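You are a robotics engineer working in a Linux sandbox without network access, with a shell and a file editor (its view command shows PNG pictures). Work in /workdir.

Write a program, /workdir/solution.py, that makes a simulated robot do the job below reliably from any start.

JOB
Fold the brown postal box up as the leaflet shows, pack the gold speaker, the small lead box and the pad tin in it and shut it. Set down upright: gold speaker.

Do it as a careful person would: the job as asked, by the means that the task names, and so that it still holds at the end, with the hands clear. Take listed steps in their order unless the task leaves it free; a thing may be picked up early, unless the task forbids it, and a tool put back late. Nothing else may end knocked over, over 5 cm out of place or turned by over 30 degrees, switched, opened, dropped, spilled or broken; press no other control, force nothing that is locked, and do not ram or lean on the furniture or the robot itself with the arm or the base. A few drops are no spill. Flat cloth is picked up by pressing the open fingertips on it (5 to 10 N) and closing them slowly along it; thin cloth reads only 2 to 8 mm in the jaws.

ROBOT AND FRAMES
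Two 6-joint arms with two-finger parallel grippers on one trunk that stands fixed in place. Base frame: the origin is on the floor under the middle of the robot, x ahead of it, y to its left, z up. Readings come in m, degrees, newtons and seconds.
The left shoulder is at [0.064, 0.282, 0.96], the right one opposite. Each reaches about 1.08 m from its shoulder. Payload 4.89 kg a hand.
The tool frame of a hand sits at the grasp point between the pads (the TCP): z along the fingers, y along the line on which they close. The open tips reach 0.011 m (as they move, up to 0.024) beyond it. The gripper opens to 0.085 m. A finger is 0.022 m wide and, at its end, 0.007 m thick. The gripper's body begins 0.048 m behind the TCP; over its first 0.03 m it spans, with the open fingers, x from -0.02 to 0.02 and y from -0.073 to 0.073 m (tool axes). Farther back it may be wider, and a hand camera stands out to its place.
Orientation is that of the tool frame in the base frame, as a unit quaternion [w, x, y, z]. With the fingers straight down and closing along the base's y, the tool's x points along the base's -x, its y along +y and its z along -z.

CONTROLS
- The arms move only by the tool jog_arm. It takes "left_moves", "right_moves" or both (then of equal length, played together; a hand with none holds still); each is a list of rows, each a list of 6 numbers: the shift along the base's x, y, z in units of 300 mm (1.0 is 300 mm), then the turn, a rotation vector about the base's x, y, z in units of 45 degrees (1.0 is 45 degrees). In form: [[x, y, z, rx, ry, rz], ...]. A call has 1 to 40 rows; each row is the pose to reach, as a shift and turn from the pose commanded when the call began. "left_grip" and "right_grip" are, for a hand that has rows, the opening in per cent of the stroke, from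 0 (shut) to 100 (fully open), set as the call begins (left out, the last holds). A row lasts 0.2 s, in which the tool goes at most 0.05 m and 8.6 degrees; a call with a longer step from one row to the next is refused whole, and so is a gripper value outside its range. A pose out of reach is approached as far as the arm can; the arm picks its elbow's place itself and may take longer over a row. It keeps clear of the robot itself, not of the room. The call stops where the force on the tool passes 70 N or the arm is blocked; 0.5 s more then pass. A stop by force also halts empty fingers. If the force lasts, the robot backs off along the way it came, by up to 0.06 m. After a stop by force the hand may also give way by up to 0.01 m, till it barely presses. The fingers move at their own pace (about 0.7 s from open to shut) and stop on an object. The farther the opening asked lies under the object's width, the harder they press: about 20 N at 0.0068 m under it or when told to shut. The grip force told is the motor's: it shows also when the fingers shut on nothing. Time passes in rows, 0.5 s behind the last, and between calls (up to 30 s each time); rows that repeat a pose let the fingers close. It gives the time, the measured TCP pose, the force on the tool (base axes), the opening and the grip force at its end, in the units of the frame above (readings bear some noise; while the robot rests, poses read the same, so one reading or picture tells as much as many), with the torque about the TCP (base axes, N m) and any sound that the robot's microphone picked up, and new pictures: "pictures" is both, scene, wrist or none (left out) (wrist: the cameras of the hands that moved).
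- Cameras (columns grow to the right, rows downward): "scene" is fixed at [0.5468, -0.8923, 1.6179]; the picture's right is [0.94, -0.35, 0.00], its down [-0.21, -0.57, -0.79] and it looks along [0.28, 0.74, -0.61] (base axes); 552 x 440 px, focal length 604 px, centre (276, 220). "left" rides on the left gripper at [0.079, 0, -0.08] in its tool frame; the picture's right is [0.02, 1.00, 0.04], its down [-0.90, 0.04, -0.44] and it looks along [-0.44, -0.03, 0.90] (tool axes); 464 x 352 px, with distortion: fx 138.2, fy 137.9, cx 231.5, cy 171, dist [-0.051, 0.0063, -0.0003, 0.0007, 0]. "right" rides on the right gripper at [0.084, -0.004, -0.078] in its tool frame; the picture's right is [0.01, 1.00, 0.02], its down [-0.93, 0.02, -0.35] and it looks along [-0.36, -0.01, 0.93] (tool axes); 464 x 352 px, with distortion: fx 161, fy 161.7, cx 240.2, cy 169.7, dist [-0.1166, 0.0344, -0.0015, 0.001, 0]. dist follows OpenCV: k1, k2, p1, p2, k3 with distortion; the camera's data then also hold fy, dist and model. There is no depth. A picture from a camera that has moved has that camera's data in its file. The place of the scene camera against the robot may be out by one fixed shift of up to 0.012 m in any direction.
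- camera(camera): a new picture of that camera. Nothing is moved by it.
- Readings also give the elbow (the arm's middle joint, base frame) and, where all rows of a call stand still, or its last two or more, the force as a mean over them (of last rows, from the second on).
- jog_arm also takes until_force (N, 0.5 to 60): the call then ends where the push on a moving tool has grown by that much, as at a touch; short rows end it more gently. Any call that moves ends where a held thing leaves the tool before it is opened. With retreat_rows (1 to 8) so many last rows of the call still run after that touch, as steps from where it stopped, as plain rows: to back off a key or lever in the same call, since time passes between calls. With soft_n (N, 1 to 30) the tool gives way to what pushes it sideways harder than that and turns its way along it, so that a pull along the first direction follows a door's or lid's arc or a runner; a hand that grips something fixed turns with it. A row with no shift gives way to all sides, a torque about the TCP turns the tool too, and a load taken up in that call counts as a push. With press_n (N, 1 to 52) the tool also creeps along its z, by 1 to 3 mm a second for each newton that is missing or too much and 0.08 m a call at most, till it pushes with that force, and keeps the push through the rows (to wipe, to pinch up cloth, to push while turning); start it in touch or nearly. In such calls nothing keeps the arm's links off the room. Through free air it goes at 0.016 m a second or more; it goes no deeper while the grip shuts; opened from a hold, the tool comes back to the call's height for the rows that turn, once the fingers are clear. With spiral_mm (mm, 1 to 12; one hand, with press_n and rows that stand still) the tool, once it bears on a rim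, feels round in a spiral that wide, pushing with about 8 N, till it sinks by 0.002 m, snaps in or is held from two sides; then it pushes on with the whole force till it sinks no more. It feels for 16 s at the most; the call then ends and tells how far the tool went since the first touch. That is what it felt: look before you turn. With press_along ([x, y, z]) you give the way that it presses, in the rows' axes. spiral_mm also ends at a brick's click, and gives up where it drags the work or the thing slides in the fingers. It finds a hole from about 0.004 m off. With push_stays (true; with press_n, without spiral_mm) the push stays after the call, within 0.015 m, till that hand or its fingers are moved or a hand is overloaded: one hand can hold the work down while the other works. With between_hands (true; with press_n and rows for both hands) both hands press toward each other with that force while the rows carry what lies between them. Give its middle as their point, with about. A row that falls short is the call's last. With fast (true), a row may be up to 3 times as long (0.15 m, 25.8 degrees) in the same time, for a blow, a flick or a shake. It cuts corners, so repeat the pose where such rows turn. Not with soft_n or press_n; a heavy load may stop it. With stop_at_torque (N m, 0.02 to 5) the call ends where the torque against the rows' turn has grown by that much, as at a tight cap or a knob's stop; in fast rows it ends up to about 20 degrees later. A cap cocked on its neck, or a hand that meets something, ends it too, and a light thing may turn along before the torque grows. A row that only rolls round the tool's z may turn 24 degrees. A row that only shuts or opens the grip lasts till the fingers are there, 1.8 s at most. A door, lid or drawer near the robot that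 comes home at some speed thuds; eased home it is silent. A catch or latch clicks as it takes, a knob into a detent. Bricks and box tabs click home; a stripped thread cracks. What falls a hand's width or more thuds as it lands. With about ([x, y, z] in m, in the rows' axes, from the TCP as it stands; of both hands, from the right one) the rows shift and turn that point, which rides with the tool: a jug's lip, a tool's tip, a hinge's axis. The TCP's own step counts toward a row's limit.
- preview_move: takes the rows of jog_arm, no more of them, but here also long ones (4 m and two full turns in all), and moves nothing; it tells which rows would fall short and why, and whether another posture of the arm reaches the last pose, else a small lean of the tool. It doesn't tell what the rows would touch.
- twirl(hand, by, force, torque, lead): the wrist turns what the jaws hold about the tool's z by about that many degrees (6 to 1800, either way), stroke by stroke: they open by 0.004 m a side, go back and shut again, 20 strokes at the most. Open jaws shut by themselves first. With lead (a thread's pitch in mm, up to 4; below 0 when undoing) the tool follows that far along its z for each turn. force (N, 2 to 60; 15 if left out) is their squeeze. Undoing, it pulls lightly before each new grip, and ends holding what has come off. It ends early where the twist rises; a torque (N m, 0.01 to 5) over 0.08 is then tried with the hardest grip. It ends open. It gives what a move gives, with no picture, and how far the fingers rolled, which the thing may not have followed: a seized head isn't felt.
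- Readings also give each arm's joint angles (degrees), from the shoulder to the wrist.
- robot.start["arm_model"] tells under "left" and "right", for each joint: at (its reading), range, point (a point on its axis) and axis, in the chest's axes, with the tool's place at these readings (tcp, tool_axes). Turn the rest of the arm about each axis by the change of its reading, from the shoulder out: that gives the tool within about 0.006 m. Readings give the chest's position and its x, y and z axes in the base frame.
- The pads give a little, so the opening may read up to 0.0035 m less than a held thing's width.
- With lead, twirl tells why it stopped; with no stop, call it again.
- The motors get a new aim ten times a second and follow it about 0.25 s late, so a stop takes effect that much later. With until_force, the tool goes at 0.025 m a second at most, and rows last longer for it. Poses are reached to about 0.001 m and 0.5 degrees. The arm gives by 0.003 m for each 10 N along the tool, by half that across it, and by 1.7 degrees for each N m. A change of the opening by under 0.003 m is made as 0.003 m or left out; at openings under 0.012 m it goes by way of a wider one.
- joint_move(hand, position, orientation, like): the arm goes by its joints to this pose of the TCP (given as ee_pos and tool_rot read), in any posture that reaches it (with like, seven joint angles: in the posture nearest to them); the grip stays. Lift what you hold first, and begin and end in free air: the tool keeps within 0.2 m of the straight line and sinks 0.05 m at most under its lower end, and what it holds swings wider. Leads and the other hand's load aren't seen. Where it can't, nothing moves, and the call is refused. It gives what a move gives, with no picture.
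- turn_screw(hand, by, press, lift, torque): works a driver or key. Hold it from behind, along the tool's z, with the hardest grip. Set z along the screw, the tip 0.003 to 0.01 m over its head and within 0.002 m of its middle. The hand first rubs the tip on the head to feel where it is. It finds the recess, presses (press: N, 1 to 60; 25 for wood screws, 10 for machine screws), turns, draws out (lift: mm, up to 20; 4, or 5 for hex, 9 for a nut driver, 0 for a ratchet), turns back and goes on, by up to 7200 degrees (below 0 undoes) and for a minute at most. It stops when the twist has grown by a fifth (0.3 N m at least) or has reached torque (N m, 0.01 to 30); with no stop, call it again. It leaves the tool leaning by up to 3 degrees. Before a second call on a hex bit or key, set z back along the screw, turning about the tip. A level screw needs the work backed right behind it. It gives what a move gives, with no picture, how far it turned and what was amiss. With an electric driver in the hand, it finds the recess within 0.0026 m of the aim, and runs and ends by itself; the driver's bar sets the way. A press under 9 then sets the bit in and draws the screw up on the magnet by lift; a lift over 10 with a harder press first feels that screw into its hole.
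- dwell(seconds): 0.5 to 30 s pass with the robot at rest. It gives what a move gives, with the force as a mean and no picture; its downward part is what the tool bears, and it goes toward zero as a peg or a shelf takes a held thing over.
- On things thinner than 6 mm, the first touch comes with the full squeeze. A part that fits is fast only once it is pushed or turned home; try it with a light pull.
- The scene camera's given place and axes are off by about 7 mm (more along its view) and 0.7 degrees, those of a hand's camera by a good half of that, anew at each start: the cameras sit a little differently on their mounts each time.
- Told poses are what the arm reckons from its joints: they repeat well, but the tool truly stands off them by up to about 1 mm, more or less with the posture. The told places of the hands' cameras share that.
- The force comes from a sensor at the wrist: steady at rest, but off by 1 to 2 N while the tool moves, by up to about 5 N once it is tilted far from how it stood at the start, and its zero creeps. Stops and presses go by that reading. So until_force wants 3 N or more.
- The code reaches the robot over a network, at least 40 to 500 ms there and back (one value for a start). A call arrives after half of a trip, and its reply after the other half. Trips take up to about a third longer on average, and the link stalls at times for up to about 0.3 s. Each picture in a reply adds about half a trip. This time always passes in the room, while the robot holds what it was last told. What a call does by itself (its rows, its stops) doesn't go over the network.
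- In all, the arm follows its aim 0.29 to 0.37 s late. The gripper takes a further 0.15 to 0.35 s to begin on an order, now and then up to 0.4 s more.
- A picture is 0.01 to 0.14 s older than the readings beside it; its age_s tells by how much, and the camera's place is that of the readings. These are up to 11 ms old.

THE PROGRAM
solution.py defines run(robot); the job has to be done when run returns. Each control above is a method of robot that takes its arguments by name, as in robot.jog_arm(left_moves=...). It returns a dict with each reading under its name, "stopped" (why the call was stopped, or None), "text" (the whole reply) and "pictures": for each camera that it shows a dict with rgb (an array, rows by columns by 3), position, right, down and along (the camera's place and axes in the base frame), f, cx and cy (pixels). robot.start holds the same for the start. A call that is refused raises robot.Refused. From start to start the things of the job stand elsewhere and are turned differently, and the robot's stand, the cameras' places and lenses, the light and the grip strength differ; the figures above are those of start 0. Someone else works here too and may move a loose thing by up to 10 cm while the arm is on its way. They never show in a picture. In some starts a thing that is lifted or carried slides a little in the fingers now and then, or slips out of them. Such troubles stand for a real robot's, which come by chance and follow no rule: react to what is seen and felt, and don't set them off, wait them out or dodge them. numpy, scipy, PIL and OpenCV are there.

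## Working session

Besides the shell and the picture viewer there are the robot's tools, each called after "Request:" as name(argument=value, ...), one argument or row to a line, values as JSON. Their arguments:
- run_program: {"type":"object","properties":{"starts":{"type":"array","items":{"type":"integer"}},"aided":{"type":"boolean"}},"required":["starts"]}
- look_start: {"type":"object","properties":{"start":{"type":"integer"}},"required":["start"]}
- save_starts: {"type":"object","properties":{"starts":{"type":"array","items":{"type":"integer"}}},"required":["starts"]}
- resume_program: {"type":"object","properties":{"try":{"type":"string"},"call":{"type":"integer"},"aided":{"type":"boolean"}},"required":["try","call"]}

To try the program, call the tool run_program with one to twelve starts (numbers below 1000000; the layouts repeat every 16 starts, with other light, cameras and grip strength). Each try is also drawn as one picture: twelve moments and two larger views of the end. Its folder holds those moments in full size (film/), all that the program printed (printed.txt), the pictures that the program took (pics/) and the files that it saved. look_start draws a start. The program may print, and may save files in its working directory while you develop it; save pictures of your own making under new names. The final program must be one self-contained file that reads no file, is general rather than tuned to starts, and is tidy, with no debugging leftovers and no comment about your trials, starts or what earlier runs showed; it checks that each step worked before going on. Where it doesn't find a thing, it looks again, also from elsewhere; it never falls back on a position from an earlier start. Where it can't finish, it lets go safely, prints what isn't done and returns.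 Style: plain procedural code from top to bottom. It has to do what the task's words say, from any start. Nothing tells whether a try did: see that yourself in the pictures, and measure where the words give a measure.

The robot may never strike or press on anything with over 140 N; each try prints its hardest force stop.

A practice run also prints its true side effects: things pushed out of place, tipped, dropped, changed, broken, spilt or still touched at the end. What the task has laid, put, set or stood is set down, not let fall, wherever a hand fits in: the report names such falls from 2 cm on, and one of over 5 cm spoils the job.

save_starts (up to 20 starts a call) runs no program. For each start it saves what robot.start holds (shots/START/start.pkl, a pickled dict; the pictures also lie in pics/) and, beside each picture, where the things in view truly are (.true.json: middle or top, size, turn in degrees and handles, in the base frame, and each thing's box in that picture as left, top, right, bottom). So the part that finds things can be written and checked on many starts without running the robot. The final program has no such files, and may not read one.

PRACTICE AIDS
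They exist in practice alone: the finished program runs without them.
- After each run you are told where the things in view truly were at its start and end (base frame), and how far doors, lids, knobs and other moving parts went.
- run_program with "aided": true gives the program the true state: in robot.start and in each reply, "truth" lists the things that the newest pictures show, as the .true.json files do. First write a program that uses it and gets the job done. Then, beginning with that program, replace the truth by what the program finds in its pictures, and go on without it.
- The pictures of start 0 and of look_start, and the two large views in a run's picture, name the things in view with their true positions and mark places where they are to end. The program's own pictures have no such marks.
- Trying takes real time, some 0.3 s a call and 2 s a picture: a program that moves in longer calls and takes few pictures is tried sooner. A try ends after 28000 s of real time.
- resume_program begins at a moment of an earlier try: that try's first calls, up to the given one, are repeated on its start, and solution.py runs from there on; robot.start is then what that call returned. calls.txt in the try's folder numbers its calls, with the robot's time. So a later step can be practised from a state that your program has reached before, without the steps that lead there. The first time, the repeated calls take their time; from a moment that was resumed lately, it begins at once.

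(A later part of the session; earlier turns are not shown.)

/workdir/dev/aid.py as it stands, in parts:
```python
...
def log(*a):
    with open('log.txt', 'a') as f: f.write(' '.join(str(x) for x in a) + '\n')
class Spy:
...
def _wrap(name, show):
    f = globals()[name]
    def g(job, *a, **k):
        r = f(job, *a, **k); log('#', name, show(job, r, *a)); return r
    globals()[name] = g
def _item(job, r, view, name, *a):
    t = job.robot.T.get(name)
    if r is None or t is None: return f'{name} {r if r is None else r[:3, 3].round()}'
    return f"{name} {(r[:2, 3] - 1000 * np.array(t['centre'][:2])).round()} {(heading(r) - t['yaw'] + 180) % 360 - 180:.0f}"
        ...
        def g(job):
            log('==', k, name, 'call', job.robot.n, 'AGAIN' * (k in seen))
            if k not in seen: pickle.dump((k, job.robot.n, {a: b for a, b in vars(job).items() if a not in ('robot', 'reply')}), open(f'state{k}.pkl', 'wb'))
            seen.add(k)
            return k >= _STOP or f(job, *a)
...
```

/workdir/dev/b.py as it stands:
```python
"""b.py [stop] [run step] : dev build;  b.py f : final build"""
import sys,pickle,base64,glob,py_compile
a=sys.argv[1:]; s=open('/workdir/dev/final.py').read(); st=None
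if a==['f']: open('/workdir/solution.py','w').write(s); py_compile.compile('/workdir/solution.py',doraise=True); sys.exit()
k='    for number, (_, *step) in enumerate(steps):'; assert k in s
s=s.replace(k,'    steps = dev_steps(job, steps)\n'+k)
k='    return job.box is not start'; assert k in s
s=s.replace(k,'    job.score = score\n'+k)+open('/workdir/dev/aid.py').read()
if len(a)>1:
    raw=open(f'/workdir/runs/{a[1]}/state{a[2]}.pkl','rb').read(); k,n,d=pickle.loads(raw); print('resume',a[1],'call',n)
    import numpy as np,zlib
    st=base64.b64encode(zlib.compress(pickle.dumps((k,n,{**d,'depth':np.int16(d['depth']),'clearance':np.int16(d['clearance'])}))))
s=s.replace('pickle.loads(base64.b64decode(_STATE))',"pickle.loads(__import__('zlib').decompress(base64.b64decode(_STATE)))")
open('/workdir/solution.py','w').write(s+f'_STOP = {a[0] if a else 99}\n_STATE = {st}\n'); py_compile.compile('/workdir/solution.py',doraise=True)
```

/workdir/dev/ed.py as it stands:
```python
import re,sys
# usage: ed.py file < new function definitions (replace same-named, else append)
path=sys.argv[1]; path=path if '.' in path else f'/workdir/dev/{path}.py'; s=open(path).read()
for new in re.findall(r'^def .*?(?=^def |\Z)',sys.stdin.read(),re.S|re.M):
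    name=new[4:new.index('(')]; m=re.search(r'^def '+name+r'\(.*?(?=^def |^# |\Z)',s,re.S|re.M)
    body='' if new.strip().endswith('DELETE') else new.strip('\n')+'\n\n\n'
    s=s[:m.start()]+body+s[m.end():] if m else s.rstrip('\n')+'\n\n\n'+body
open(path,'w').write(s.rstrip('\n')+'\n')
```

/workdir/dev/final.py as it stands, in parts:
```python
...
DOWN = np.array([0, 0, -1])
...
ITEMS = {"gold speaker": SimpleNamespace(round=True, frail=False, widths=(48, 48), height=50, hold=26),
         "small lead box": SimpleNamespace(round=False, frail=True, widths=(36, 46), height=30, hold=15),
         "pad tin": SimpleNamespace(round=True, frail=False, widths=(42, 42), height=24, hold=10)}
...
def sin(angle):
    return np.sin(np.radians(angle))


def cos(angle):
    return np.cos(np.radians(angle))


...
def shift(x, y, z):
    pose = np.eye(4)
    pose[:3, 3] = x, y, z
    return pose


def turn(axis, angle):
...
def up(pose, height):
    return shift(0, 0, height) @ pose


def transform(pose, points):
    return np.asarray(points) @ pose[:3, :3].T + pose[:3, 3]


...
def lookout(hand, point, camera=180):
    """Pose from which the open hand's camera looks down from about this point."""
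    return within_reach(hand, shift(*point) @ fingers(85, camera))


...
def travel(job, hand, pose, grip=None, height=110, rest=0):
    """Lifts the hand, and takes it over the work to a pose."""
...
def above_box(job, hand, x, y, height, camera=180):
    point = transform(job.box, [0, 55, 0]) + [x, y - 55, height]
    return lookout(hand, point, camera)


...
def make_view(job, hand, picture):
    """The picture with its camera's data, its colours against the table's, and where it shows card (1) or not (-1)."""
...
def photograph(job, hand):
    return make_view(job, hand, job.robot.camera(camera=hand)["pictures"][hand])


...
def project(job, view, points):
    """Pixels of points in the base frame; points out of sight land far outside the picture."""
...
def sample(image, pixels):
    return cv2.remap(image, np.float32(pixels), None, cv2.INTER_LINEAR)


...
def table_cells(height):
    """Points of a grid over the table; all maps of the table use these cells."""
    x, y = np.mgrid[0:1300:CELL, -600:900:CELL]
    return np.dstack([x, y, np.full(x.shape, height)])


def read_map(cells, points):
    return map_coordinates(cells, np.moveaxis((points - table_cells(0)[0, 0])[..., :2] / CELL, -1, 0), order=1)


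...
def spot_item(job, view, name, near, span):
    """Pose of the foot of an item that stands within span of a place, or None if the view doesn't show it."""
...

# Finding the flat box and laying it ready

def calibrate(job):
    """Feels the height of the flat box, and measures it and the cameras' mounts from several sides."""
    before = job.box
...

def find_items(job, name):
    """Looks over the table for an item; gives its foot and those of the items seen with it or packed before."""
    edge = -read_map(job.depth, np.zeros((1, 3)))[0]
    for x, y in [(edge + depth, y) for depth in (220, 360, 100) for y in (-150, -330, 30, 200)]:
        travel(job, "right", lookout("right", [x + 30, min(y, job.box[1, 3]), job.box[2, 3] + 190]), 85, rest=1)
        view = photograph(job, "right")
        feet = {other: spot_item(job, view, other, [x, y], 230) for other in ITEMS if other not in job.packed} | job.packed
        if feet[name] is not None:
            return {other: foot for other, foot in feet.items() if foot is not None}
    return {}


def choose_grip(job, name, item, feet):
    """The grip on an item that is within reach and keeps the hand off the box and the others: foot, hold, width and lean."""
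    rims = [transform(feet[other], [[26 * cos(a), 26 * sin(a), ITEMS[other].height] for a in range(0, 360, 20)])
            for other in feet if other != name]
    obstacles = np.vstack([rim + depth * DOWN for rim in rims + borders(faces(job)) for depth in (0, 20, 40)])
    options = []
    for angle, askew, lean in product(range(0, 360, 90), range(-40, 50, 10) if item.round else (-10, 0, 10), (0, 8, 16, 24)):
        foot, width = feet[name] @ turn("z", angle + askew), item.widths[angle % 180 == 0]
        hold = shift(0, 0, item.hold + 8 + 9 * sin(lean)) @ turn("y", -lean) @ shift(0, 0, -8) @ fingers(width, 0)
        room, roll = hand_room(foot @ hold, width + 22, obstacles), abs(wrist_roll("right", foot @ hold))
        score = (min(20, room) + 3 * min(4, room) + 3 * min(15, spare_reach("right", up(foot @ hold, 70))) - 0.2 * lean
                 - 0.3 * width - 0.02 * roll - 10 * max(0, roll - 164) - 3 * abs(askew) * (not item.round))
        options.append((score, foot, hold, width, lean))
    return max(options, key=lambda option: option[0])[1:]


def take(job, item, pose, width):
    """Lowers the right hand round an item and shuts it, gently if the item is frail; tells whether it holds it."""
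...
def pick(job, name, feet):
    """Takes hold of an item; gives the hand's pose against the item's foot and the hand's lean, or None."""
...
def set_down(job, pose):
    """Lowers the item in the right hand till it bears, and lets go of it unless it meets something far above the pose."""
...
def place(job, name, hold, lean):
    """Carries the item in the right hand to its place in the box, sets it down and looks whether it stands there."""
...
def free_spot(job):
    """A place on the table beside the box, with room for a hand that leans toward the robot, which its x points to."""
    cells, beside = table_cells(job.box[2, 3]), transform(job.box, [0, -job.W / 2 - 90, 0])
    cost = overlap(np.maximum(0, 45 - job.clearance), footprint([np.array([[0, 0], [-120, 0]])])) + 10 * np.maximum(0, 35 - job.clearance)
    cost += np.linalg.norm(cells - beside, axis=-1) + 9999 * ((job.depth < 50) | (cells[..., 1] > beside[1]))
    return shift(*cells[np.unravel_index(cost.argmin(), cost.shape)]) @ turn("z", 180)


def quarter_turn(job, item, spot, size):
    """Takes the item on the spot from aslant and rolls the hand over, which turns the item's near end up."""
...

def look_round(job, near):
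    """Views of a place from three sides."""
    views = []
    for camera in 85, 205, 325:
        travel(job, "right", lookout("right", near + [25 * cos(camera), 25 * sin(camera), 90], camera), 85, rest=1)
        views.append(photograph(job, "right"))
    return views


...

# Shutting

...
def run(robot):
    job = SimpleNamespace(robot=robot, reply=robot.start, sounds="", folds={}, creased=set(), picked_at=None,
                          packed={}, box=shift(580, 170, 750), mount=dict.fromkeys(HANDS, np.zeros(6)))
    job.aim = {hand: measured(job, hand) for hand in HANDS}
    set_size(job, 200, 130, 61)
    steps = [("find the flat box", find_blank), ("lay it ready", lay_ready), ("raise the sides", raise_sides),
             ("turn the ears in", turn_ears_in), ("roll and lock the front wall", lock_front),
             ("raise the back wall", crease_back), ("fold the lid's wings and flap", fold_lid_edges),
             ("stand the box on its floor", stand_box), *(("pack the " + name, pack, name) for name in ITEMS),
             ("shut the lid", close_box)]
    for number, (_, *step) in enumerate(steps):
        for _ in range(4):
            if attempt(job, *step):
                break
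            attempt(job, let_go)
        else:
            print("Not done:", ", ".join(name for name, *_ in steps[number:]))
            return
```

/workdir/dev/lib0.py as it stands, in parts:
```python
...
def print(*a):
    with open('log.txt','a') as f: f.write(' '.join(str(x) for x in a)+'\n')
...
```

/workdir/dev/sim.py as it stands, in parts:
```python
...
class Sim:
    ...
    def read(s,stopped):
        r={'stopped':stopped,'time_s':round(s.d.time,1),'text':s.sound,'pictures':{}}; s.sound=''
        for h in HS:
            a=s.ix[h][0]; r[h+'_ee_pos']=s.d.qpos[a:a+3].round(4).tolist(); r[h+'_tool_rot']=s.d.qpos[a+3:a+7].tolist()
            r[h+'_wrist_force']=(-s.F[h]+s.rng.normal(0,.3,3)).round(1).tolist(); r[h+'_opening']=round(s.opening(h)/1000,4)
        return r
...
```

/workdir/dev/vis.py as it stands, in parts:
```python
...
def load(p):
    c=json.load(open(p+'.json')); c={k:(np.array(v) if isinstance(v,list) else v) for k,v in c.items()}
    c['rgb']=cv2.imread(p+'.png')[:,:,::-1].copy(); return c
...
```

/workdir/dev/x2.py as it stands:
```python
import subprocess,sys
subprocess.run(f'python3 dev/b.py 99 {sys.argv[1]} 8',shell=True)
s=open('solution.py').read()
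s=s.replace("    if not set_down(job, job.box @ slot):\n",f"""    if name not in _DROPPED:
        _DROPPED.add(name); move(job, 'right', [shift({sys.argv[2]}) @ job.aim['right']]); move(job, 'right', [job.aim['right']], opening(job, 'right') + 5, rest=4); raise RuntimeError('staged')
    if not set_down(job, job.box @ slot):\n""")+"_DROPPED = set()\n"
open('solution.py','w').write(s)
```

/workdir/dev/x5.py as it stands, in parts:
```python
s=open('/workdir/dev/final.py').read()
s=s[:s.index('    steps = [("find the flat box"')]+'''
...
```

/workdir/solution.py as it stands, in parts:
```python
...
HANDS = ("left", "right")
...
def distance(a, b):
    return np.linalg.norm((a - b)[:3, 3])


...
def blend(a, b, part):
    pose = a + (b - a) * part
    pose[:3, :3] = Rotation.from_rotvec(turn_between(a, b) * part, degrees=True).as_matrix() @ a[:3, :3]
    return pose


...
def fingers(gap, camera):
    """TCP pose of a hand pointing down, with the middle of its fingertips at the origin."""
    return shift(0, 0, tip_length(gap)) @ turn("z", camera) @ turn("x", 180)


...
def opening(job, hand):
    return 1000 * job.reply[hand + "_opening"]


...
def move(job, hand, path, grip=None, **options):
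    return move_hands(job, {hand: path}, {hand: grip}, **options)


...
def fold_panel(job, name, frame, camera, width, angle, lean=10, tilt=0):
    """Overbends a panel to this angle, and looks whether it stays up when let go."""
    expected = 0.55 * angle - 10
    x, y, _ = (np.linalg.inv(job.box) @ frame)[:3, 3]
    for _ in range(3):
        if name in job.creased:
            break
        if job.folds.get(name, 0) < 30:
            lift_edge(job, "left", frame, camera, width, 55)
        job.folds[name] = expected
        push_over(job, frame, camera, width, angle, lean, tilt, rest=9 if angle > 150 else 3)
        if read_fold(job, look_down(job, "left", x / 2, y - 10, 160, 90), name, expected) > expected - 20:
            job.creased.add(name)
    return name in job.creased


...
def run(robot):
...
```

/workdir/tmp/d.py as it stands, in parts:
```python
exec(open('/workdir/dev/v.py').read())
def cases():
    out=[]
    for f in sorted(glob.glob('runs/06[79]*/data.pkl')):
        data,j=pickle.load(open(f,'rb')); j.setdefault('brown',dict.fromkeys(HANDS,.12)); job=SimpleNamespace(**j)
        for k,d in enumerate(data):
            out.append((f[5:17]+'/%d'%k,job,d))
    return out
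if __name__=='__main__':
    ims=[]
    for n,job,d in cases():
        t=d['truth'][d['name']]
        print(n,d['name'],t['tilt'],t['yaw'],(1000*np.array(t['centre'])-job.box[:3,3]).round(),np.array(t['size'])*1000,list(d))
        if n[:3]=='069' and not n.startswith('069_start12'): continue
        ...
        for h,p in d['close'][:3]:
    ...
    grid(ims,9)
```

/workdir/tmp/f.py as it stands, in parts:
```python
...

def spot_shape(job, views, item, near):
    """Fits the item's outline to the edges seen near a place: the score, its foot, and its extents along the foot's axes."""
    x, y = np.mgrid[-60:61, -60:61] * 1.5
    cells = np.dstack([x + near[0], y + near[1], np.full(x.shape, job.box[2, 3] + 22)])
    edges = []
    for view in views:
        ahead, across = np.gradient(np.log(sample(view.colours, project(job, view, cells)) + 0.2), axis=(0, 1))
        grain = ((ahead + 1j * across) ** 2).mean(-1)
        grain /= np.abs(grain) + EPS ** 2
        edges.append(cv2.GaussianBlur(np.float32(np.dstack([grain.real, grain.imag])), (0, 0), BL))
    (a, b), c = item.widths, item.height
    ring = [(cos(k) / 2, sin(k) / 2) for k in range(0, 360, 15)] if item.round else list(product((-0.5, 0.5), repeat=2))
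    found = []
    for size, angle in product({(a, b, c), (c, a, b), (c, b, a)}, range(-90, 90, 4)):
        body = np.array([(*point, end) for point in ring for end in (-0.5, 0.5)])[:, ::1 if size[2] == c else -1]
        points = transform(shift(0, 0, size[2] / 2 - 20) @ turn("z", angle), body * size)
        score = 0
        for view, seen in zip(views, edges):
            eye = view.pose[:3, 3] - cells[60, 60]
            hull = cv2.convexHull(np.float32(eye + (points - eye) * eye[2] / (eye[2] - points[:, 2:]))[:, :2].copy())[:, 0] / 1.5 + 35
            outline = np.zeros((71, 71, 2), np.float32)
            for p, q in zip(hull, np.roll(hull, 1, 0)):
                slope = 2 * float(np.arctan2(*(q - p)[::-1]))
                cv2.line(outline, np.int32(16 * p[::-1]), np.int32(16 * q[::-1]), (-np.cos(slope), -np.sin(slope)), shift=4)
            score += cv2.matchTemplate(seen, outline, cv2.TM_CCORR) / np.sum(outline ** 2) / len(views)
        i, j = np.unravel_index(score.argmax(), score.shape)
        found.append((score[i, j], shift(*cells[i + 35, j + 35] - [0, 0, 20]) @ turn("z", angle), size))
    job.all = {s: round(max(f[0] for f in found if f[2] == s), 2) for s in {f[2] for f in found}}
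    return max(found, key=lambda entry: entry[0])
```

```bash
cd /workdir && cp dev/final.py old2/final_069.py && python3 - <<'E'
s=open('dev/final.py').read()
def sub(a,b):
    global s
    assert s.count(a)==1,(a,s.count(a)); s=s.replace(a,b)
sub('''

# Finding the flat box and laying it ready
''','''

def spot_shape(job, views, item, near):
    """Fits the outline of an item, on any of its faces, to the edges near a place: the score, its foot and its extents."""
    x, y = np.mgrid[-60:61, -60:61] * 1.5
    cells = np.dstack([x + near[0], y + near[1], np.full(x.shape, job.box[2, 3] + 22)])
    edges = []
    for view in views:
        ahead, across = np.gradient(np.log(sample(view.colours, project(job, view, cells)) + 0.2), axis=(0, 1))
        grain = ((across - 1j * ahead) ** 2).mean(-1)
        grain /= np.abs(grain) + 0.02 ** 2
        edges.append(cv2.GaussianBlur(np.float32(np.dstack([grain.real, grain.imag])), (0, 0), 0.5))
    (a, b), height = item.widths, item.height
    ring = [(cos(k), sin(k)) for k in range(0, 360, 15)] if item.round else product((-1, 1), repeat=2)
    body = np.array([(*point, end) for point in ring for end in (-1, 1)]) / 2
    found = []
    for size, angle in product({(a, b, height), (height, a, b), (height, b, a)}, range(-90, 90, 4)):
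        points = transform(shift(0, 0, size[2] / 2 - 20) @ turn("z", angle), size * (body if size[2] == height else body[:, ::-1]))
        score = 0
        for view, seen in zip(views, edges):
            eye = view.pose[:3, 3] - cells[60, 60]
            shadow = eye + (points - eye) * eye[2] / (eye[2] - points[:, 2:])
            hull = cv2.convexHull(np.int32(16 * (shadow[:, :2] / 1.5 + 35)))[:, 0]
            outline = np.zeros((71, 71, 2), np.float32)
            for p, q in zip(hull, np.roll(hull, 1, 0)):
                slope = np.degrees(np.arctan2(*(q - p)[::-1]))
                cv2.line(outline, p[::-1], q[::-1], (cos(2 * slope), sin(2 * slope)), shift=4)
            score += cv2.matchTemplate(seen, outline, cv2.TM_CCORR) / np.sum(outline ** 2) / len(views)
        i, j = np.unravel_index(score.argmax(), score.shape)
        found.append((score[i, j], shift(*cells[i + 35, j + 35] + 20 * DOWN) @ turn("z", angle), size))
    return max(found, key=lambda entry: entry[0])


def changed_places(job, before, after):
    """The places on the table, two at most, where two views from the same pose clearly differ."""
    cells = table_cells(job.box[2, 3] + 20)
    ratio = cv2.GaussianBlur(np.log((after.image + 15) / (before.image + 15)), (0, 0), 1)
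    change = np.clip(5 * np.abs(ratio - np.median(ratio, axis=(0, 1))).max(-1) - 0.25, 0, 1)
    change = cv2.GaussianBlur(sample(change, project(job, after, cells)), (0, 0), 3)
    local = transform(np.linalg.inv(after.pose), cells)
    change *= (local[..., 1] < 0.3 * local[..., 2]) & (cells[..., 1] < job.box[1, 3] + job.W / 2) & (job.depth > 0)
    places = []
    while len(places) < 2 and change.max() > 0.4:
        places.append(cells[np.unravel_index(change.argmax(), change.shape)])
        change *= np.linalg.norm(cells - places[-1], axis=-1) > 55
    return places


# Finding the flat box and laying it ready
''')
a=s.index('def find_items'); b=s.index('def choose_grip')
s=s[:a]+'''def find_items(job, name):
    """Looks over the table for an item; gives the hand's pose, its view and the feet of the items seen or packed."""
    edge = -read_map(job.depth, np.zeros((1, 3)))[0]
    for number, (depth, y) in enumerate(product((220, 360, 100), (-150, -330, 30, 200))):
        height = 285 if number else 190
        pose = lookout("right", [edge + depth + 30, min(y, job.box[1, 3]), job.box[2, 3] + height])
        travel(job, "right", pose, 85, height, rest=1)
        view = photograph(job, "right")
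        feet = {other: spot_item(job, view, other, [edge + depth, y], 230) for other in ITEMS if other not in job.packed}
        if feet[name] is not None:
            return SimpleNamespace(pose=pose, view=view, feet={k: foot for k, foot in feet.items() if foot is not None} | job.packed)
    return None


'''+s[b:]
a=s.index('def look_round'); b=s.index('# Shutting')
s=s[:a]+'''def examine(job, item, place):
    """Looks at a place from three sides, and fits the item's outline to what lies there."""
    views = []
    for camera in 85, 205, 325:
        point = [place[0] + 25 * cos(camera), place[1] + 25 * sin(camera), job.box[2, 3] + 110]
        travel(job, "right", lookout("right", point, camera), 85, rest=1)
        views.append(photograph(job, "right"))
    _, foot, _ = spot_shape(job, views, item, place)
    return spot_shape(job, views, item, foot[:3, 3])


def stand_up(job, name):
    """Looks for an item that was lifted but didn't get to its place; if it has toppled, turns it over till it stands."""
    item, survey, spot = ITEMS[name], job.lifted[name], free_spot(job)
    travel(job, "right", survey.pose, 85, 285, rest=1)
    places = changed_places(job, survey.view, photograph(job, "right"))
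    for _ in range(4):
        score, foot, size = max((examine(job, item, place) for place in places), key=lambda fit: fit[0], default=(0, None, None))
        if score < 0.46 or size[2] == item.height and spot_item(job, photograph(job, "right"), name, foot[:3, 3], 70) is not None:
            return True
        fallen = SimpleNamespace(round=item.round and size[2] == item.height, frail=item.frail, widths=size[:2], hold=min(item.hold, 14))
        turned, hold, width, _ = choose_grip(job, name, fallen, survey.feet | {name: foot})
        if not take(job, fallen, turned @ hold, width):
            break
        pose = spot @ np.linalg.inv(foot) @ job.aim["right"]
        travel(job, "right", up(pose, 25))
        if not (set_down(job, pose) and quarter_turn(job, item, spot, size)):
            break
        places = [spot[:3, 3]]
    return False


def pack(job, name):
    """Finds an item, picks it up and sets it into the box."""
    travel(job, "left", above_box(job, "left", 0, 290, 260))
    survey = (name not in job.lifted or stand_up(job, name)) and find_items(job, name)
    grip = survey and pick(job, name, survey.feet)
    if not grip:
        return False
    job.lifted[name] = survey
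    return place(job, name, *grip)


'''+s[b:]
sub('packed={}, box=','lifted={}, packed={}, box=')
open('dev/final.py','w').write(s)
E
python3 dev/lint.py; cat dev/aid.py; cat > tmp/e.py <<'E'
__name__='x'; exec(open('tmp/d.py').read())
from multiprocessing import Pool
C=cases()
def f(k):
    n,job,d=C[k]; rng=np.random.default_rng(k)
    t=d['truth'][d['name']]; c=1000*np.array(t['centre']); item=ITEMS[d['name']]
    V=[make_view(job,h,p) for h,p in d['close']]; near=c+np.r_[rng.uniform(-20,20,2),0]
    o=[]
    for nm in ITEMS:
        s,foot,size=spot_shape(job,V,ITEMS[nm],near); s,foot,size=spot_shape(job,V,ITEMS[nm],foot[:3,3]); o.append(('*' if nm==d['name'] else ' ')+'%.2f'%s)
        if nm==d['name']: ok=(size[2]==item.height)==(abs(t['tilt']-90)>45) and np.linalg.norm((foot[:3,3]-c)[:2])<6
    return '%s %d %s %s %s'%(n,t['tilt'],ok,' '.join(o),spot_item(job,V[-1],d['name'],c,70) is not None)
with Pool(8) as p: print('\n'.join(p.map(f,[k for k in range(len(C)) if k<20 or k%4<2])))
E
python3 tmp/e.py
```

```text
unused: ['free_spot', 'quarter_turn', 'look_round', 'run']


# ---- dev harness ----
import sys as _sys
_H = [61, 63, 59.5, 58.5, 64.5, 63.5, 59.5, 62.5, 60, 58.5, 59, 58, 59.5, 61, 59, 63.5]
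_SHORT = {'front wall': 'f', 'wall top': 't', 'inner wall': 'i', 'back wall': 'b', 'lid': 'l', 'left side': 'ns', 'right side': 'rs', 'left front ear': 'nfe', 'left back ear': 'nbe',
          'right front ear': 'rfe', 'right back ear': 'rbe', 'left lid wing': 'nw', 'right lid wing': 'rw'}
def log(*a):
    with open('log.txt', 'a') as f: f.write(' '.join(str(x) for x in a) + '\n')
class Spy:
    def __init__(s, robot):
        s.r = robot; s.start = robot.start; s.Refused = robot.Refused; s.n = 0; s.T = {}; s.note(robot.start); s.job = None
    def note(s, r):
        t = r.get('truth') or []
        d = {x['name'].replace('brown postal box', '').strip() or 'box': x for x in t}
        s.T.update(d); return d
    def __getattr__(s, name):
        def call(**k):
            f = _sys._getframe(1); names = []
            while f and f.f_code.co_name != 'run': names.append(f.f_code.co_name); f = f.f_back
            names = [n for n in names if n not in ('move', 'move_hands', 'jog')]
            try: r = getattr(s.r, name)(**k)
            except s.Refused as e:
                log('REFUSED', name, names[:2], e); raise
            s.n += 1; out = [s.n, (names or ['run'])[0], r.get('time_s')]
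            if name != 'camera' and 'left_ee_pos' in r:
                for h in HANDS:
                    F = np.round(r[h + '_wrist_force']).astype(int).tolist()
                    if h + '_moves' in k or np.abs(F).max() > 2:
                        e = 1000 * np.array(r[h + '_ee_pos']) - s.job.aim[h][:3, 3] if s.job else np.zeros(3)
                        out += [h[0].upper() if h + '_moves' in k else h[0], str(F).replace(' ', '') if np.abs(F).max() > 1 else '', 'e' + str(np.round(e).astype(int).tolist()).replace(' ', '') if np.abs(e).max() > 1.5 and h + '_moves' in k else '', f"o{r[h + '_opening'] * 1000:.1f}" + (f"g{r[h + '_grip_force']:.0f}" if r[h + '_grip_force'] > 1 and r[h + '_opening'] > .001 else '') if h + '_grip' in k else '']
                out += [l[:160] for l in r['text'].split('\n') if l.strip() and not l.startswith(('left_', 'right_', 'chest', 'time_s', 'left joints', 'right joints', 'stops so far'))]
            if r.get('pictures'):
                d = s.note(r); b = d.get('box')
                if b: out += ['box', _err(s.job), b['tilt']]
                out += [f"{_SHORT.get(n, n)}{v['now']:.0f}" for n, v in d.items() if abs(v.get('now', 0)) > 1.5]
            log(*[o for o in out if o != '']); return r
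        return call
def peek(job, cam='left'):
    return job.robot.camera(camera=cam)
def _err(job):
    b = job.robot.T.get('box')
    if not b or not hasattr(job, 'box'): return '[]'
    return '[%.0f,%.0f,%.0f,%.1f]' % (*(job.box[:3, 3] + [0, 0, 1.5] - 1000 * np.array(b['centre'])), heading(job.box) - b['yaw'])
def _wrap(name, show):
    f = globals()[name]
    def g(job, *a, **k):
        r = f(job, *a, **k); log('#', name, show(job, r, *a)); return r
    globals()[name] = g
def _item(job, r, view, name, *a):
    t = job.robot.T.get(name)
    if r is None or t is None: return f'{name} {r if r is None else r[:3, 3].round()}'
    return f"{name} {(r[:2, 3] - 1000 * np.array(t['centre'][:2])).round()} {(heading(r) - t['yaw'] + 180) % 360 - 180:.0f}"
_wrap('fit_box', lambda job, r, *a: f'{r} {_err(job)} ' + (f'{job.L:.1f} {job.W:.1f} {job.H:.1f}' if len(a[0]) > 3 else ','.join('%.0f' % job.folds[v] for v in (a[1] if len(a) > 1 else []))))
_wrap('search_box', lambda job, r, *a: f'{job.score:.2f}')
_wrap('locate', lambda job, r, *a: f'{r:.0f}')
_wrap('read_fold', lambda job, r, *a: f'{a[1]} {r}')
_wrap('spot_item', _item)
def dev_steps(job, steps):
    import pickle, base64
    job.robot = Spy(job.robot); job.robot.job = job; first = 0
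    if _STATE:
        first, job.robot.n, state = pickle.loads(base64.b64decode(_STATE)); vars(job).update(state)
        if 'left_ee_pos' not in job.reply: job.reply = job.robot.dwell(seconds=.5)
    seen = set()
    def wrapped(k, name, f, *a):
        def g(job):
            log('==', k, name, 'call', job.robot.n, 'AGAIN' * (k in seen))
            if k not in seen: pickle.dump((k, job.robot.n, {a: b for a, b in vars(job).items() if a not in ('robot', 'reply')}), open(f'state{k}.pkl', 'wb'))
            seen.add(k)
            return k >= _STOP or f(job, *a)
        return name, g
    return [wrapped(k, *s) for k, s in enumerate(steps)][first:_STOP + 1]Traceback (most recent call last):
  File "/workdir/tmp/e.py", line 13, in <module>
    with Pool(8) as p: print('\n'.join(p.map(f,[k for k in range(len(C)) if k<20 or k%4<2])))
                                       ~~~~~^^^^^^^^^^^^^^^^^^^^^^^^^^^^^^^^^^^^^^^^^^^^^^^
    return self._map_async(func, iterable, mapstar, chunksize).get()
           ~~~~~~~~~~~~~~~~~~~~~~~~~~~~~~~~~~~~~~~~~~~~~~~~~~~~~~~^^
    raise self._value
    put(task)
    ~~~^^^^^^
    self._send_bytes(_ForkingPickler.dumps(obj))
                     ~~~~~~~~~~~~~~~~~~~~~^^^^^
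    cls(buf, protocol).dump(obj)
    ~~~~~~~~~~~~~~~~~~~~~~~^^^^^
_pickle.PicklingError: Can't pickle <function f at 0x7f4afb8937e0>: import of module 'x' failed
```

```bash
cd /workdir && sed -i "s/^from multiprocessing import Pool/__name__='__main__'; from multiprocessing import Pool/" tmp/e.py && python3 tmp/e.py; python3 dev/b.py f; python3 dev/lint.py; python3 - <<'E'
import pickle,glob
for f in sorted(glob.glob('/workdir/runs/06*/state8.pkl')):
    k,n,d=pickle.load(open(f,'rb')); print(f[14:26],n,d['box'][:2,3].round(),end='; ')
E
```

```text
067_start111/0 15 True *0.61  0.33  0.38 True
067_start111/1 90 True  0.40 *0.81  0.45 False
067_start111/2 87 True  0.39  0.74 *0.66 False
067_start122/0 77 True *0.71  0.56  0.60 True
067_start122/1 0 True  0.43 *0.83  0.64 True
067_start126/0 0 True *0.83  0.30  0.35 True
067_start126/1 180 True  0.36 *0.69  0.44 False
067_start126/2 0 True  0.39  0.43 *0.79 True
067_start129/0 0 True *0.70  0.26  0.31 True
067_start129/1 90 True  0.32 *0.80  0.48 False
067_start129/2 86 True  0.24  0.35 *0.56 False
067_start149/0 90 True *0.85  0.57  0.51 True
067_start149/1 90 True  0.47 *0.83  0.46 False
067_start149/2 0 True  0.32  0.42 *0.83 True
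067_start84//0 90 True *0.77  0.59  0.57 True
067_start84//1 90 True  0.44 *0.80  0.39 False
067_start84//2 86 True  0.31  0.45 *0.66 False
067_start90//0 0 True *0.57  0.33  0.37 True
067_start90//1 47 False  0.51 *0.40  0.53 True
067_start90//2 0 True  0.29  0.39 *0.78 True
069_start120/0 90 True *0.74  0.48  0.38 True
069_start120/1 0 True *0.69  0.32  0.40 True
069_start120/4 90 True  0.41 *0.72  0.29 False
069_start120/5 0 True  0.42 *0.68  0.57 True
069_start120/8 86 True  0.29  0.40 *0.59 False
069_start120/9 0 True  0.32  0.38 *0.62 True
069_start126/0 90 True *0.67  0.51  0.38 False
069_start126/1 0 True *0.69  0.37  0.42 True
069_start126/4 90 True  0.37 *0.70  0.39 False
069_start126/5 0 True  0.34 *0.66  0.48 True
069_start126/8 86 True  0.32  0.38 *0.58 False
069_start126/9 0 True  0.32  0.35 *0.68 True
069_start149/0 90 True *0.64  0.47  0.37 True
069_start149/1 0 True *0.72  0.34  0.38 True
069_start149/4 90 True  0.30 *0.73  0.39 False
069_start149/5 0 True  0.36 *0.66  0.54 True
069_start149/8 86 True  0.31  0.40 *0.57 False
069_start149/9 0 True  0.32  0.40 *0.66 True
069_start153/0 90 True *0.70  0.41  0.36 False
069_start153/1 0 True *0.72  0.32  0.34 False
069_start153/4 90 True  0.38 *0.71  0.45 False
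069_start153/5 0 True  0.36 *0.69  0.45 True
069_start153/8 86 True  0.30  0.34 *0.57 False
069_start153/9 0 True  0.33  0.37 *0.64 True
unused: ['run']
shadows examine ['place']
shadows stand_up ['place']
060_start112 255 [737. 117.]; 060_start113 245 [548. 165.]; 060_start114 246 [545. 206.]; 060_start115 236 [560. 171.]; 060_start116 259 [578. 296.]; 060_start117 242 [516. 299.]; 060_start118 249 [560. 255.]; 060_start119 248 [608. 184.]; 060_start120 244 [650. 141.]; 060_start121 244 [733. 129.]; 060_start122 246 [540. 257.]; 060_start123 278 [569. 175.]; 061_start121 244 [733. 129.]; 062_start113 245 [548. 165.]; 063_start124 252 [525. 312.]; 063_start125 237 [544. 170.]; 063_start126 238 [536. 218.]; 063_start127 262 [543. 358.]; 063_start128 259 [742. 115.]; 063_start129 247 [544. 167.]; 063_start130 251 [574. 200.]; 063_start132 237 [571. 217.]; 063_start136 242 [651. 160.]; 063_start137 236 [725. 141.]; 063_start140 251 [533. 304.]; 063_start142 241 [537. 207.]; 064_start116 281 [576. 295.]; 065_start116 244 [579. 213.]; 
```

```bash
cd /workdir && python3 dev/ed.py final <<'E'
def find_items(job, name):
    """Looks over the table for an item; gives its foot and those of the items seen with it or packed before."""
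    edge = -read_map(job.depth, np.zeros((1, 3)))[0]
    for number, (depth, y) in enumerate(product((220, 360, 100), (-150, -330, 30, 250))):
        height = 285 if number else 190
        travel(job, "right", lookout("right", [edge + depth + 30, min(y, job.box[1, 3]), job.box[2, 3] + height]), 85, height, rest=1)
        view = photograph(job, "right")
        feet = {other: spot_item(job, view, other, [edge + depth, y], 230) for other in ITEMS if other not in job.packed} | job.packed
        if feet[name] is not None:
            return {other: foot for other, foot in feet.items() if foot is not None}
    return {}


def examine(job, name, near):
    """Looks at a place from three sides, and tells how well the item fits what is there, and how it lies."""
    item, views = ITEMS[name], []
    for camera in 85, 205, 325:
        point = [near[0] + 25 * cos(camera), near[1] + 25 * sin(camera), job.box[2, 3] + 110]
        travel(job, "right", lookout("right", point, camera), 85, rest=1)
        views.append(photograph(job, "right"))
    for _ in range(2):
        score, foot, size = spot_shape(job, views, item, near)
        near = foot[:3, 3]
    tops = [spot_item(job, view, name, near, 70) for view in views if size[2] == item.height]
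    return SimpleNamespace(score=score, foot=foot, size=size, upright=any(top is not None and distance(top, foot) < 8 for top in tops),
                           round=item.round and size[2] == item.height, frail=item.frail, widths=size[:2], hold=min(item.hold, 14))


def stand_up(job, name, overview, before, feet):
    """Looks for an item that was lifted but didn't get to its place; if it has toppled, turns it over till it stands."""
    travel(job, "right", overview, 85, 285, rest=1)
    places, spot = changed_places(job, before, photograph(job, "right")), free_spot(job)
    for _ in range(4):
        item = max((examine(job, name, near) for near in places), key=lambda fit: fit.score, default=None)
        if item is None or item.score < 0.5 or item.upright:
            return True
        foot, hold, width, _ = choose_grip(job, name, item, feet | {name: item.foot})
        if not take(job, item, foot @ hold, width):
            break
        pose = spot @ np.linalg.inv(item.foot) @ job.aim["right"]
        travel(job, "right", up(pose, 25))
        if not (set_down(job, pose) and quarter_turn(job, item, spot)):
            break
        places = [spot[:3, 3]]
    return False


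def quarter_turn(job, item, spot):
    """Takes the item on the spot from aslant and rolls the hand over, which turns the item's near end up."""
    length, width, height = item.size
    before, after = (spot @ shift(0, 0, z / 2 + 1) @ turn("y", lean) @ shift(0, 0, -4) @ fingers(width, camera)
                     for z, lean, camera in ((height, 46, 180), (length, 41, 0)))
    if not take(job, item, before, width):
        return False
    travel(job, "right", up(after, 25))
    return set_down(job, after)


def pack(job, name):
    """Finds an item, picks it up and sets it into the box."""
    travel(job, "left", above_box(job, "left", 0, 290, 260))
    feet = (name not in job.lifted or stand_up(job, name, *job.lifted[name])) and find_items(job, name)
    if not feet:
        return False
    overview = lookout("right", blend(feet[name], job.box, 0.5)[:3, 3] + [0, 0, 285])
    travel(job, "right", overview, rest=1)
    before = photograph(job, "right")
    grip = pick(job, name, feet)
    if not grip:
        return False
    job.lifted[name] = overview, before, feet
    return place(job, name, *grip)
E
python3 - <<'E'
s=open('/workdir/dev/aid.py').read()
s=s.replace("_wrap('spot_item', _item)","""_wrap('spot_item', _item)
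_wrap('examine', lambda job, r, name, near: f"{r.score:.2f} {r.size} {r.upright} {_item(job, r.foot, 0, name)} tilt {job.robot.T.get(name, {}).get('tilt')}")
_wrap('changed_places', lambda job, r, *a: str([p[:2].tolist() for p in r]))""").replace("vars(job).update(state)","job.brown = dict.fromkeys(HANDS, 0.12); vars(job).update(state)")
open('/workdir/dev/aid.py','w').write(s)
E
cat > dev/x6.py <<'E'
"""whole job with one staged drop per item (random place on the way, random tilt)"""
import subprocess,sys
subprocess.run('python3 dev/b.py 99 '+' '.join(sys.argv[1:]),shell=True)
s=open('solution.py').read()
k="    for _ in range(3):\n        travel(job, \"right\", up(job.box @ slot"
assert k in s
s=s.replace(k,"""    if name not in _DROPPED:
        _DROPPED.add(name); g = np.random.default_rng(int(job.box[0, 3] * 1000) + len(_DROPPED)); q = g.uniform(.15, 1); log('drop', name, q)
        a = up(job.aim['right'], job.H + 25); p = blend(a, up(job.box @ slot, job.H + 25), q); p[:3, :3] = a[:3, :3]
        move(job, 'right', [a, p @ turn('y', g.uniform(15, 28))]); move(job, 'right', [job.aim['right']], opening(job, 'right') + 5, rest=4); raise RuntimeError('staged')
"""+k)+"_DROPPED = set()\n"
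open('solution.py','w').write(s)
E
cd /workdir; python3 dev/b.py f; python3 dev/lint.py; python3 dev/x6.py
```

```text
unused: ['run']
```

Request:
run_program(
  starts=[152,153,127,128,129,130,140,142,117,123],
  aided=true,
)

```text
start 152: the program ran to its end; ended at 1516 s after 657 calls; force stops 0; side effects: none; picture: runs/070_start152/film.png
truly, at the start (base frame, m): brown postal box middle [0.692, 0.125, 0.75], turned -83.0 degrees; gold speaker middle [0.824, -0.157, 0.778], turned -170.0 degrees; brown postal box inside top [0.694, 0.125, 0.752], turned -83.0 degrees; small lead box middle [0.974, -0.098, 0.768], turned 101.0 degrees; pad tin middle [0.876, -0.127, 0.765], turned 27.0 degrees; brown postal box left front ear middle [0.582, 0.245, 0.75], turned to -0.0 degrees (shut 90.0, open 0.0); brown postal box left side middle [0.677, 0.257, 0.75], turned to -0.0 degrees (shut 90.0, open 0.0); brown postal box wall top middle [0.562, 0.11, 0.75], turned to -0.0 degrees (shut 90.0, open 0.0); brown postal box inner wall middle [0.53, 0.106, 0.75], turned to -0.0 degrees (shut 90.0, open 0.0); brown postal box front wall middle [0.595, 0.114, 0.75], turned to -0.0 degrees (shut 90.0, open 0.0); brown postal box left back ear middle [0.769, 0.267, 0.75], turned to 0.0 degrees (shut 90.0, open 0.0); brown postal box right front ear middle [0.613, -0.017, 0.75], turned to -0.0 degrees (shut 90.0, open 0.0); brown postal box back wall middle [0.789, 0.137, 0.75], turned to -0.0 degrees (shut 90.0, open 0.0); brown postal box right side middle [0.708, -0.006, 0.75], turned to -0.0 degrees (shut 90.0, open 0.0); brown postal box left lid wing middle [0.869, 0.266, 0.75], turned to 0.0 degrees (shut 90.0, open 0.0); brown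 postal box lid middle [0.88, 0.147, 0.75], turned to -0.0 degrees (shut 90.0, open 0.0)
truly, at the end (base frame, m): brown postal box middle [0.649, 0.148, 0.75], turned -1.0 degrees; gold speaker middle [0.708, 0.144, 0.777], turned 178.0 degrees; brown postal box inside top [0.649, 0.15, 0.752], turned -1.0 degrees; small lead box middle [0.589, 0.151, 0.767], turned -82.0 degrees; pad tin middle [0.586, -0.012, 0.761], turned -152.0 degrees; brown postal box lid flap middle [0.653, 0.368, 0.878], turned to 52.3 degrees (shut 90.0, open 0.0); brown postal box right lid wing middle [0.747, 0.306, 0.835], turned to 96.3 degrees (shut 90.0, open 0.0); brown postal box lid middle [0.652, 0.318, 0.816], turned to 8.9 degrees (shut 90.0, open 0.0); brown postal box wall top middle [0.647, 0.083, 0.811], turned to 85.5 degrees (shut 90.0, open 0.0); brown postal box left lid wing middle [0.556, 0.309, 0.835], turned to 96.2 degrees (shut 90.0, open 0.0); brown postal box front wall middle [0.647, 0.08, 0.78], turned to 89.5 degrees (shut 90.0, open 0.0); brown postal box inner wall middle [0.647, 0.087, 0.781], turned to 93.8 degrees (shut 90.0, open 0.0); brown postal box left front ear middle [0.576, 0.085, 0.781], turned to 89.6 degrees (shut 90.0, open 0.0); brown postal box right side middle [0.751, 0.146, 0.78], turned to 89.1 degrees (shut 90.0, open 0.0); brown postal box back wall middle [0.65, 0.242, 0.764], turned to 27.8 degrees (shut 90.0, open 0.0); brown postal box right back ear middle [0.723, 0.214, 0.781], turned to 83.1 degrees (shut 90.0, open 0.0)
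truly, parts that move: brown postal box left front ear turns from 90 (shut) to 0 (open) degrees: -0 at the start, -70.5 to 152.3 on the way, 89.6 at the end; brown postal box left side turns from 90 (shut) to 0 (open) degrees: -0 at the start, -0 to 158.7 on the way, 89.1 at the end; brown postal box wall top turns from 90 (shut) to 0 (open) degrees: -0 at the start, -0.4 to 91.4 on the way, 85.5 at the end; brown postal box inner wall turns from 90 (shut) to 0 (open) degrees: -0 at the start, -0 to 120.8 on the way, 93.8 at the end; brown postal box front wall turns from 90 (shut) to 0 (open) degrees: -0 at the start, -0.8 to 90.4 on the way, 89.5 at the end; brown postal box left back ear turns from 90 (shut) to 0 (open) degrees: 0 at the start, -70.2 to 152.9 on the way, 83.1 at the end; brown postal box right front ear turns from 90 (shut) to 0 (open) degrees: -0 at the start, -68.7 to 152.6 on the way, 89.6 at the end; brown postal box back wall turns from 90 (shut) to 0 (open) degrees: -0 at the start, -0.7 to 82.8 on the way, 27.8 at the end
A move was cut short: staged
A move was cut short: stopped in row 4 (right hand): the held thing left the tool; the commanded pose is now the measured one
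A move was cut short: staged
A move was cut short: staged
A move was cut short: stopped in row 4 (right hand): the held thing left the tool; the commanded pose is now the measured one
Not done: pack the pad tin, shut the lid

start 153: the program ran to its end; ended at 1006 s after 535 calls; force stops 0; side effects: spray tipped; spray was pushed out of place; order lead was dropped, not set down; picture: runs/070_start153/film.png
truly, at the start (base frame, m): brown postal box middle [0.786, 0.164, 0.739], turned -10.0 degrees; gold speaker middle [0.879, -0.179, 0.767], turned -98.0 degrees; brown postal box inside top [0.786, 0.166, 0.741], turned -10.0 degrees; small lead box middle [0.933, -0.116, 0.757], turned -118.0 degrees; pad tin middle [0.983, -0.054, 0.753], turned 111.0 degrees; brown postal box left back ear middle [0.676, 0.276, 0.739], turned to 0.0 degrees (shut 90.0, open 0.0); spray bottle middle [0.828, -0.432, 0.873], turned -143.0 degrees; brown postal box left side middle [0.66, 0.186, 0.739], turned to -0.0 degrees (shut 90.0, open 0.0); brown postal box back wall middle [0.802, 0.258, 0.739], turned to -0.0 degrees (shut 90.0, open 0.0); brown postal box left lid wing middle [0.704, 0.369, 0.739], turned to 0.0 degrees (shut 90.0, open 0.0); brown postal box left front ear middle [0.645, 0.095, 0.739], turned to -0.0 degrees (shut 90.0, open 0.0); brown postal box lid middle [0.817, 0.347, 0.739], turned to -0.0 degrees (shut 90.0, open 0.0); brown postal box front wall middle [0.77, 0.071, 0.739], turned to -0.0 degrees (shut 90.0, open 0.0); brown postal box wall top middle [0.765, 0.038, 0.739], turned to 0.0 degrees (shut 90.0, open 0.0); brown postal box inner wall middle [0.759, 0.007, 0.739], turned to 0.0 degrees (shut 90.0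, open 0.0); brown postal box lid flap middle [0.831, 0.431, 0.739], turned to -0.0 degrees (shut 90.0, open 0.0)
truly, at the end (base frame, m): brown postal box middle [0.728, 0.137, 0.739], turned -1.0 degrees; gold speaker middle [0.785, 0.132, 0.767], turned -124.0 degrees; brown postal box inside top [0.728, 0.139, 0.741], turned -1.0 degrees; small lead box middle [0.756, 0.01, 0.753], turned 106.0 degrees; pad tin middle [0.983, -0.054, 0.753], turned 111.0 degrees; brown postal box lid flap middle [0.732, 0.351, 0.863], turned to 51.1 degrees (shut 90.0, open 0.0); brown postal box right lid wing middle [0.822, 0.291, 0.819], turned to 96.4 degrees (shut 90.0, open 0.0); brown postal box wall top middle [0.727, 0.075, 0.798], turned to 86.0 degrees (shut 90.0, open 0.0); brown postal box lid middle [0.731, 0.304, 0.8], turned to 15.8 degrees (shut 90.0, open 0.0); brown postal box left lid wing middle [0.64, 0.295, 0.819], turned to 96.4 degrees (shut 90.0, open 0.0); brown postal box front wall middle [0.727, 0.072, 0.769], turned to 89.5 degrees (shut 90.0, open 0.0); brown postal box inner wall middle [0.727, 0.079, 0.769], turned to 93.3 degrees (shut 90.0, open 0.0); brown postal box left front ear middle [0.658, 0.076, 0.769], turned to 89.6 degrees (shut 90.0, open 0.0); brown postal box right side middle [0.826, 0.136, 0.769], turned to 89.2 degrees (shut 90.0, open 0.0); brown postal box back wall middle [0.73, 0.23, 0.751], turned to 23.1 degrees (shut 90.0, open 0.0); brown postal box right back ear middle [0.799, 0.202, 0.769], turned to 82.0 degrees (shut 90.0, open 0.0)
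truly, parts that move: brown postal box left back ear turns from 90 (shut) to 0 (open) degrees: 0 at the start, -72.8 to 151.4 on the way, 81.9 at the end; brown postal box left side turns from 90 (shut) to 0 (open) degrees: -0 at the start, -0 to 159.5 on the way, 89.2 at the end; brown postal box back wall turns from 90 (shut) to 0 (open) degrees: -0 at the start, -1.2 to 78.7 on the way, 23.1 at the end; brown postal box left lid wing turns from 90 (shut) to 0 (open) degrees: 0 at the start, 0 to 172 on the way, 96.4 at the end; brown postal box left front ear turns from 90 (shut) to 0 (open) degrees: -0 at the start, -73.2 to 152 on the way, 89.6 at the end; brown postal box lid turns from 90 (shut) to 0 (open) degrees: -0 at the start, -0.2 to 23 on the way, 15.8 at the end; brown postal box front wall turns from 90 (shut) to 0 (open) degrees: -0 at the start, -1.1 to 90.5 on the way, 89.5 at the end; brown postal box wall top turns from 90 (shut) to 0 (open) degrees: 0 at the start, -0.1 to 94.9 on the way, 86 at the end
A move was cut short: staged
A move was cut short: staged
Not done: pack the small lead box, pack the pad tin, shut the lid

start 127: the program ran to its end; ended at 1113 s after 595 calls; force stops 0; side effects: none; picture: runs/070_start127/film.png
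truly, at the start (base frame, m): brown postal box middle [0.505, 0.265, 0.734], turned -64.0 degrees; gold speaker middle [0.596, -0.143, 0.76], turned -105.0 degrees; brown postal box inside top [0.507, 0.266, 0.735], turned -64.0 degrees; small lead box middle [0.566, -0.072, 0.751], turned 71.0 degrees; pad tin middle [0.562, 0.006, 0.749], turned -163.0 degrees; spray bottle middle [0.832, -0.267, 0.867], turned -165.0 degrees; brown postal box left back ear middle [0.533, 0.421, 0.734], turned to 0.0 degrees (shut 90.0, open 0.0); brown postal box left side middle [0.449, 0.38, 0.734], turned to -0.0 degrees (shut 90.0, open 0.0); order tray middle [0.581, -0.087, 0.738], turned -170.0 degrees; brown postal box left lid wing middle [0.632, 0.455, 0.734], turned to 0.0 degrees (shut 90.0, open 0.0); brown postal box back wall middle [0.595, 0.309, 0.734], turned to -0.0 degrees (shut 90.0, open 0.0); brown postal box lid middle [0.68, 0.35, 0.734], turned to -0.0 degrees (shut 90.0, open 0.0); brown postal box left front ear middle [0.365, 0.339, 0.734], turned to -0.0 degrees (shut 90.0, open 0.0); brown postal box front wall middle [0.416, 0.221, 0.734], turned to -0.0 degrees (shut 90.0, open 0.0); brown postal box lid flap middle [0.76, 0.39, 0.734], turned to -0.0 degrees (shut 90.0, open 0.0); brown postal box wall top middle [0.384, 0.205, 0.734], turned to -0.0 degrees (shut 90.0, open 0.0)
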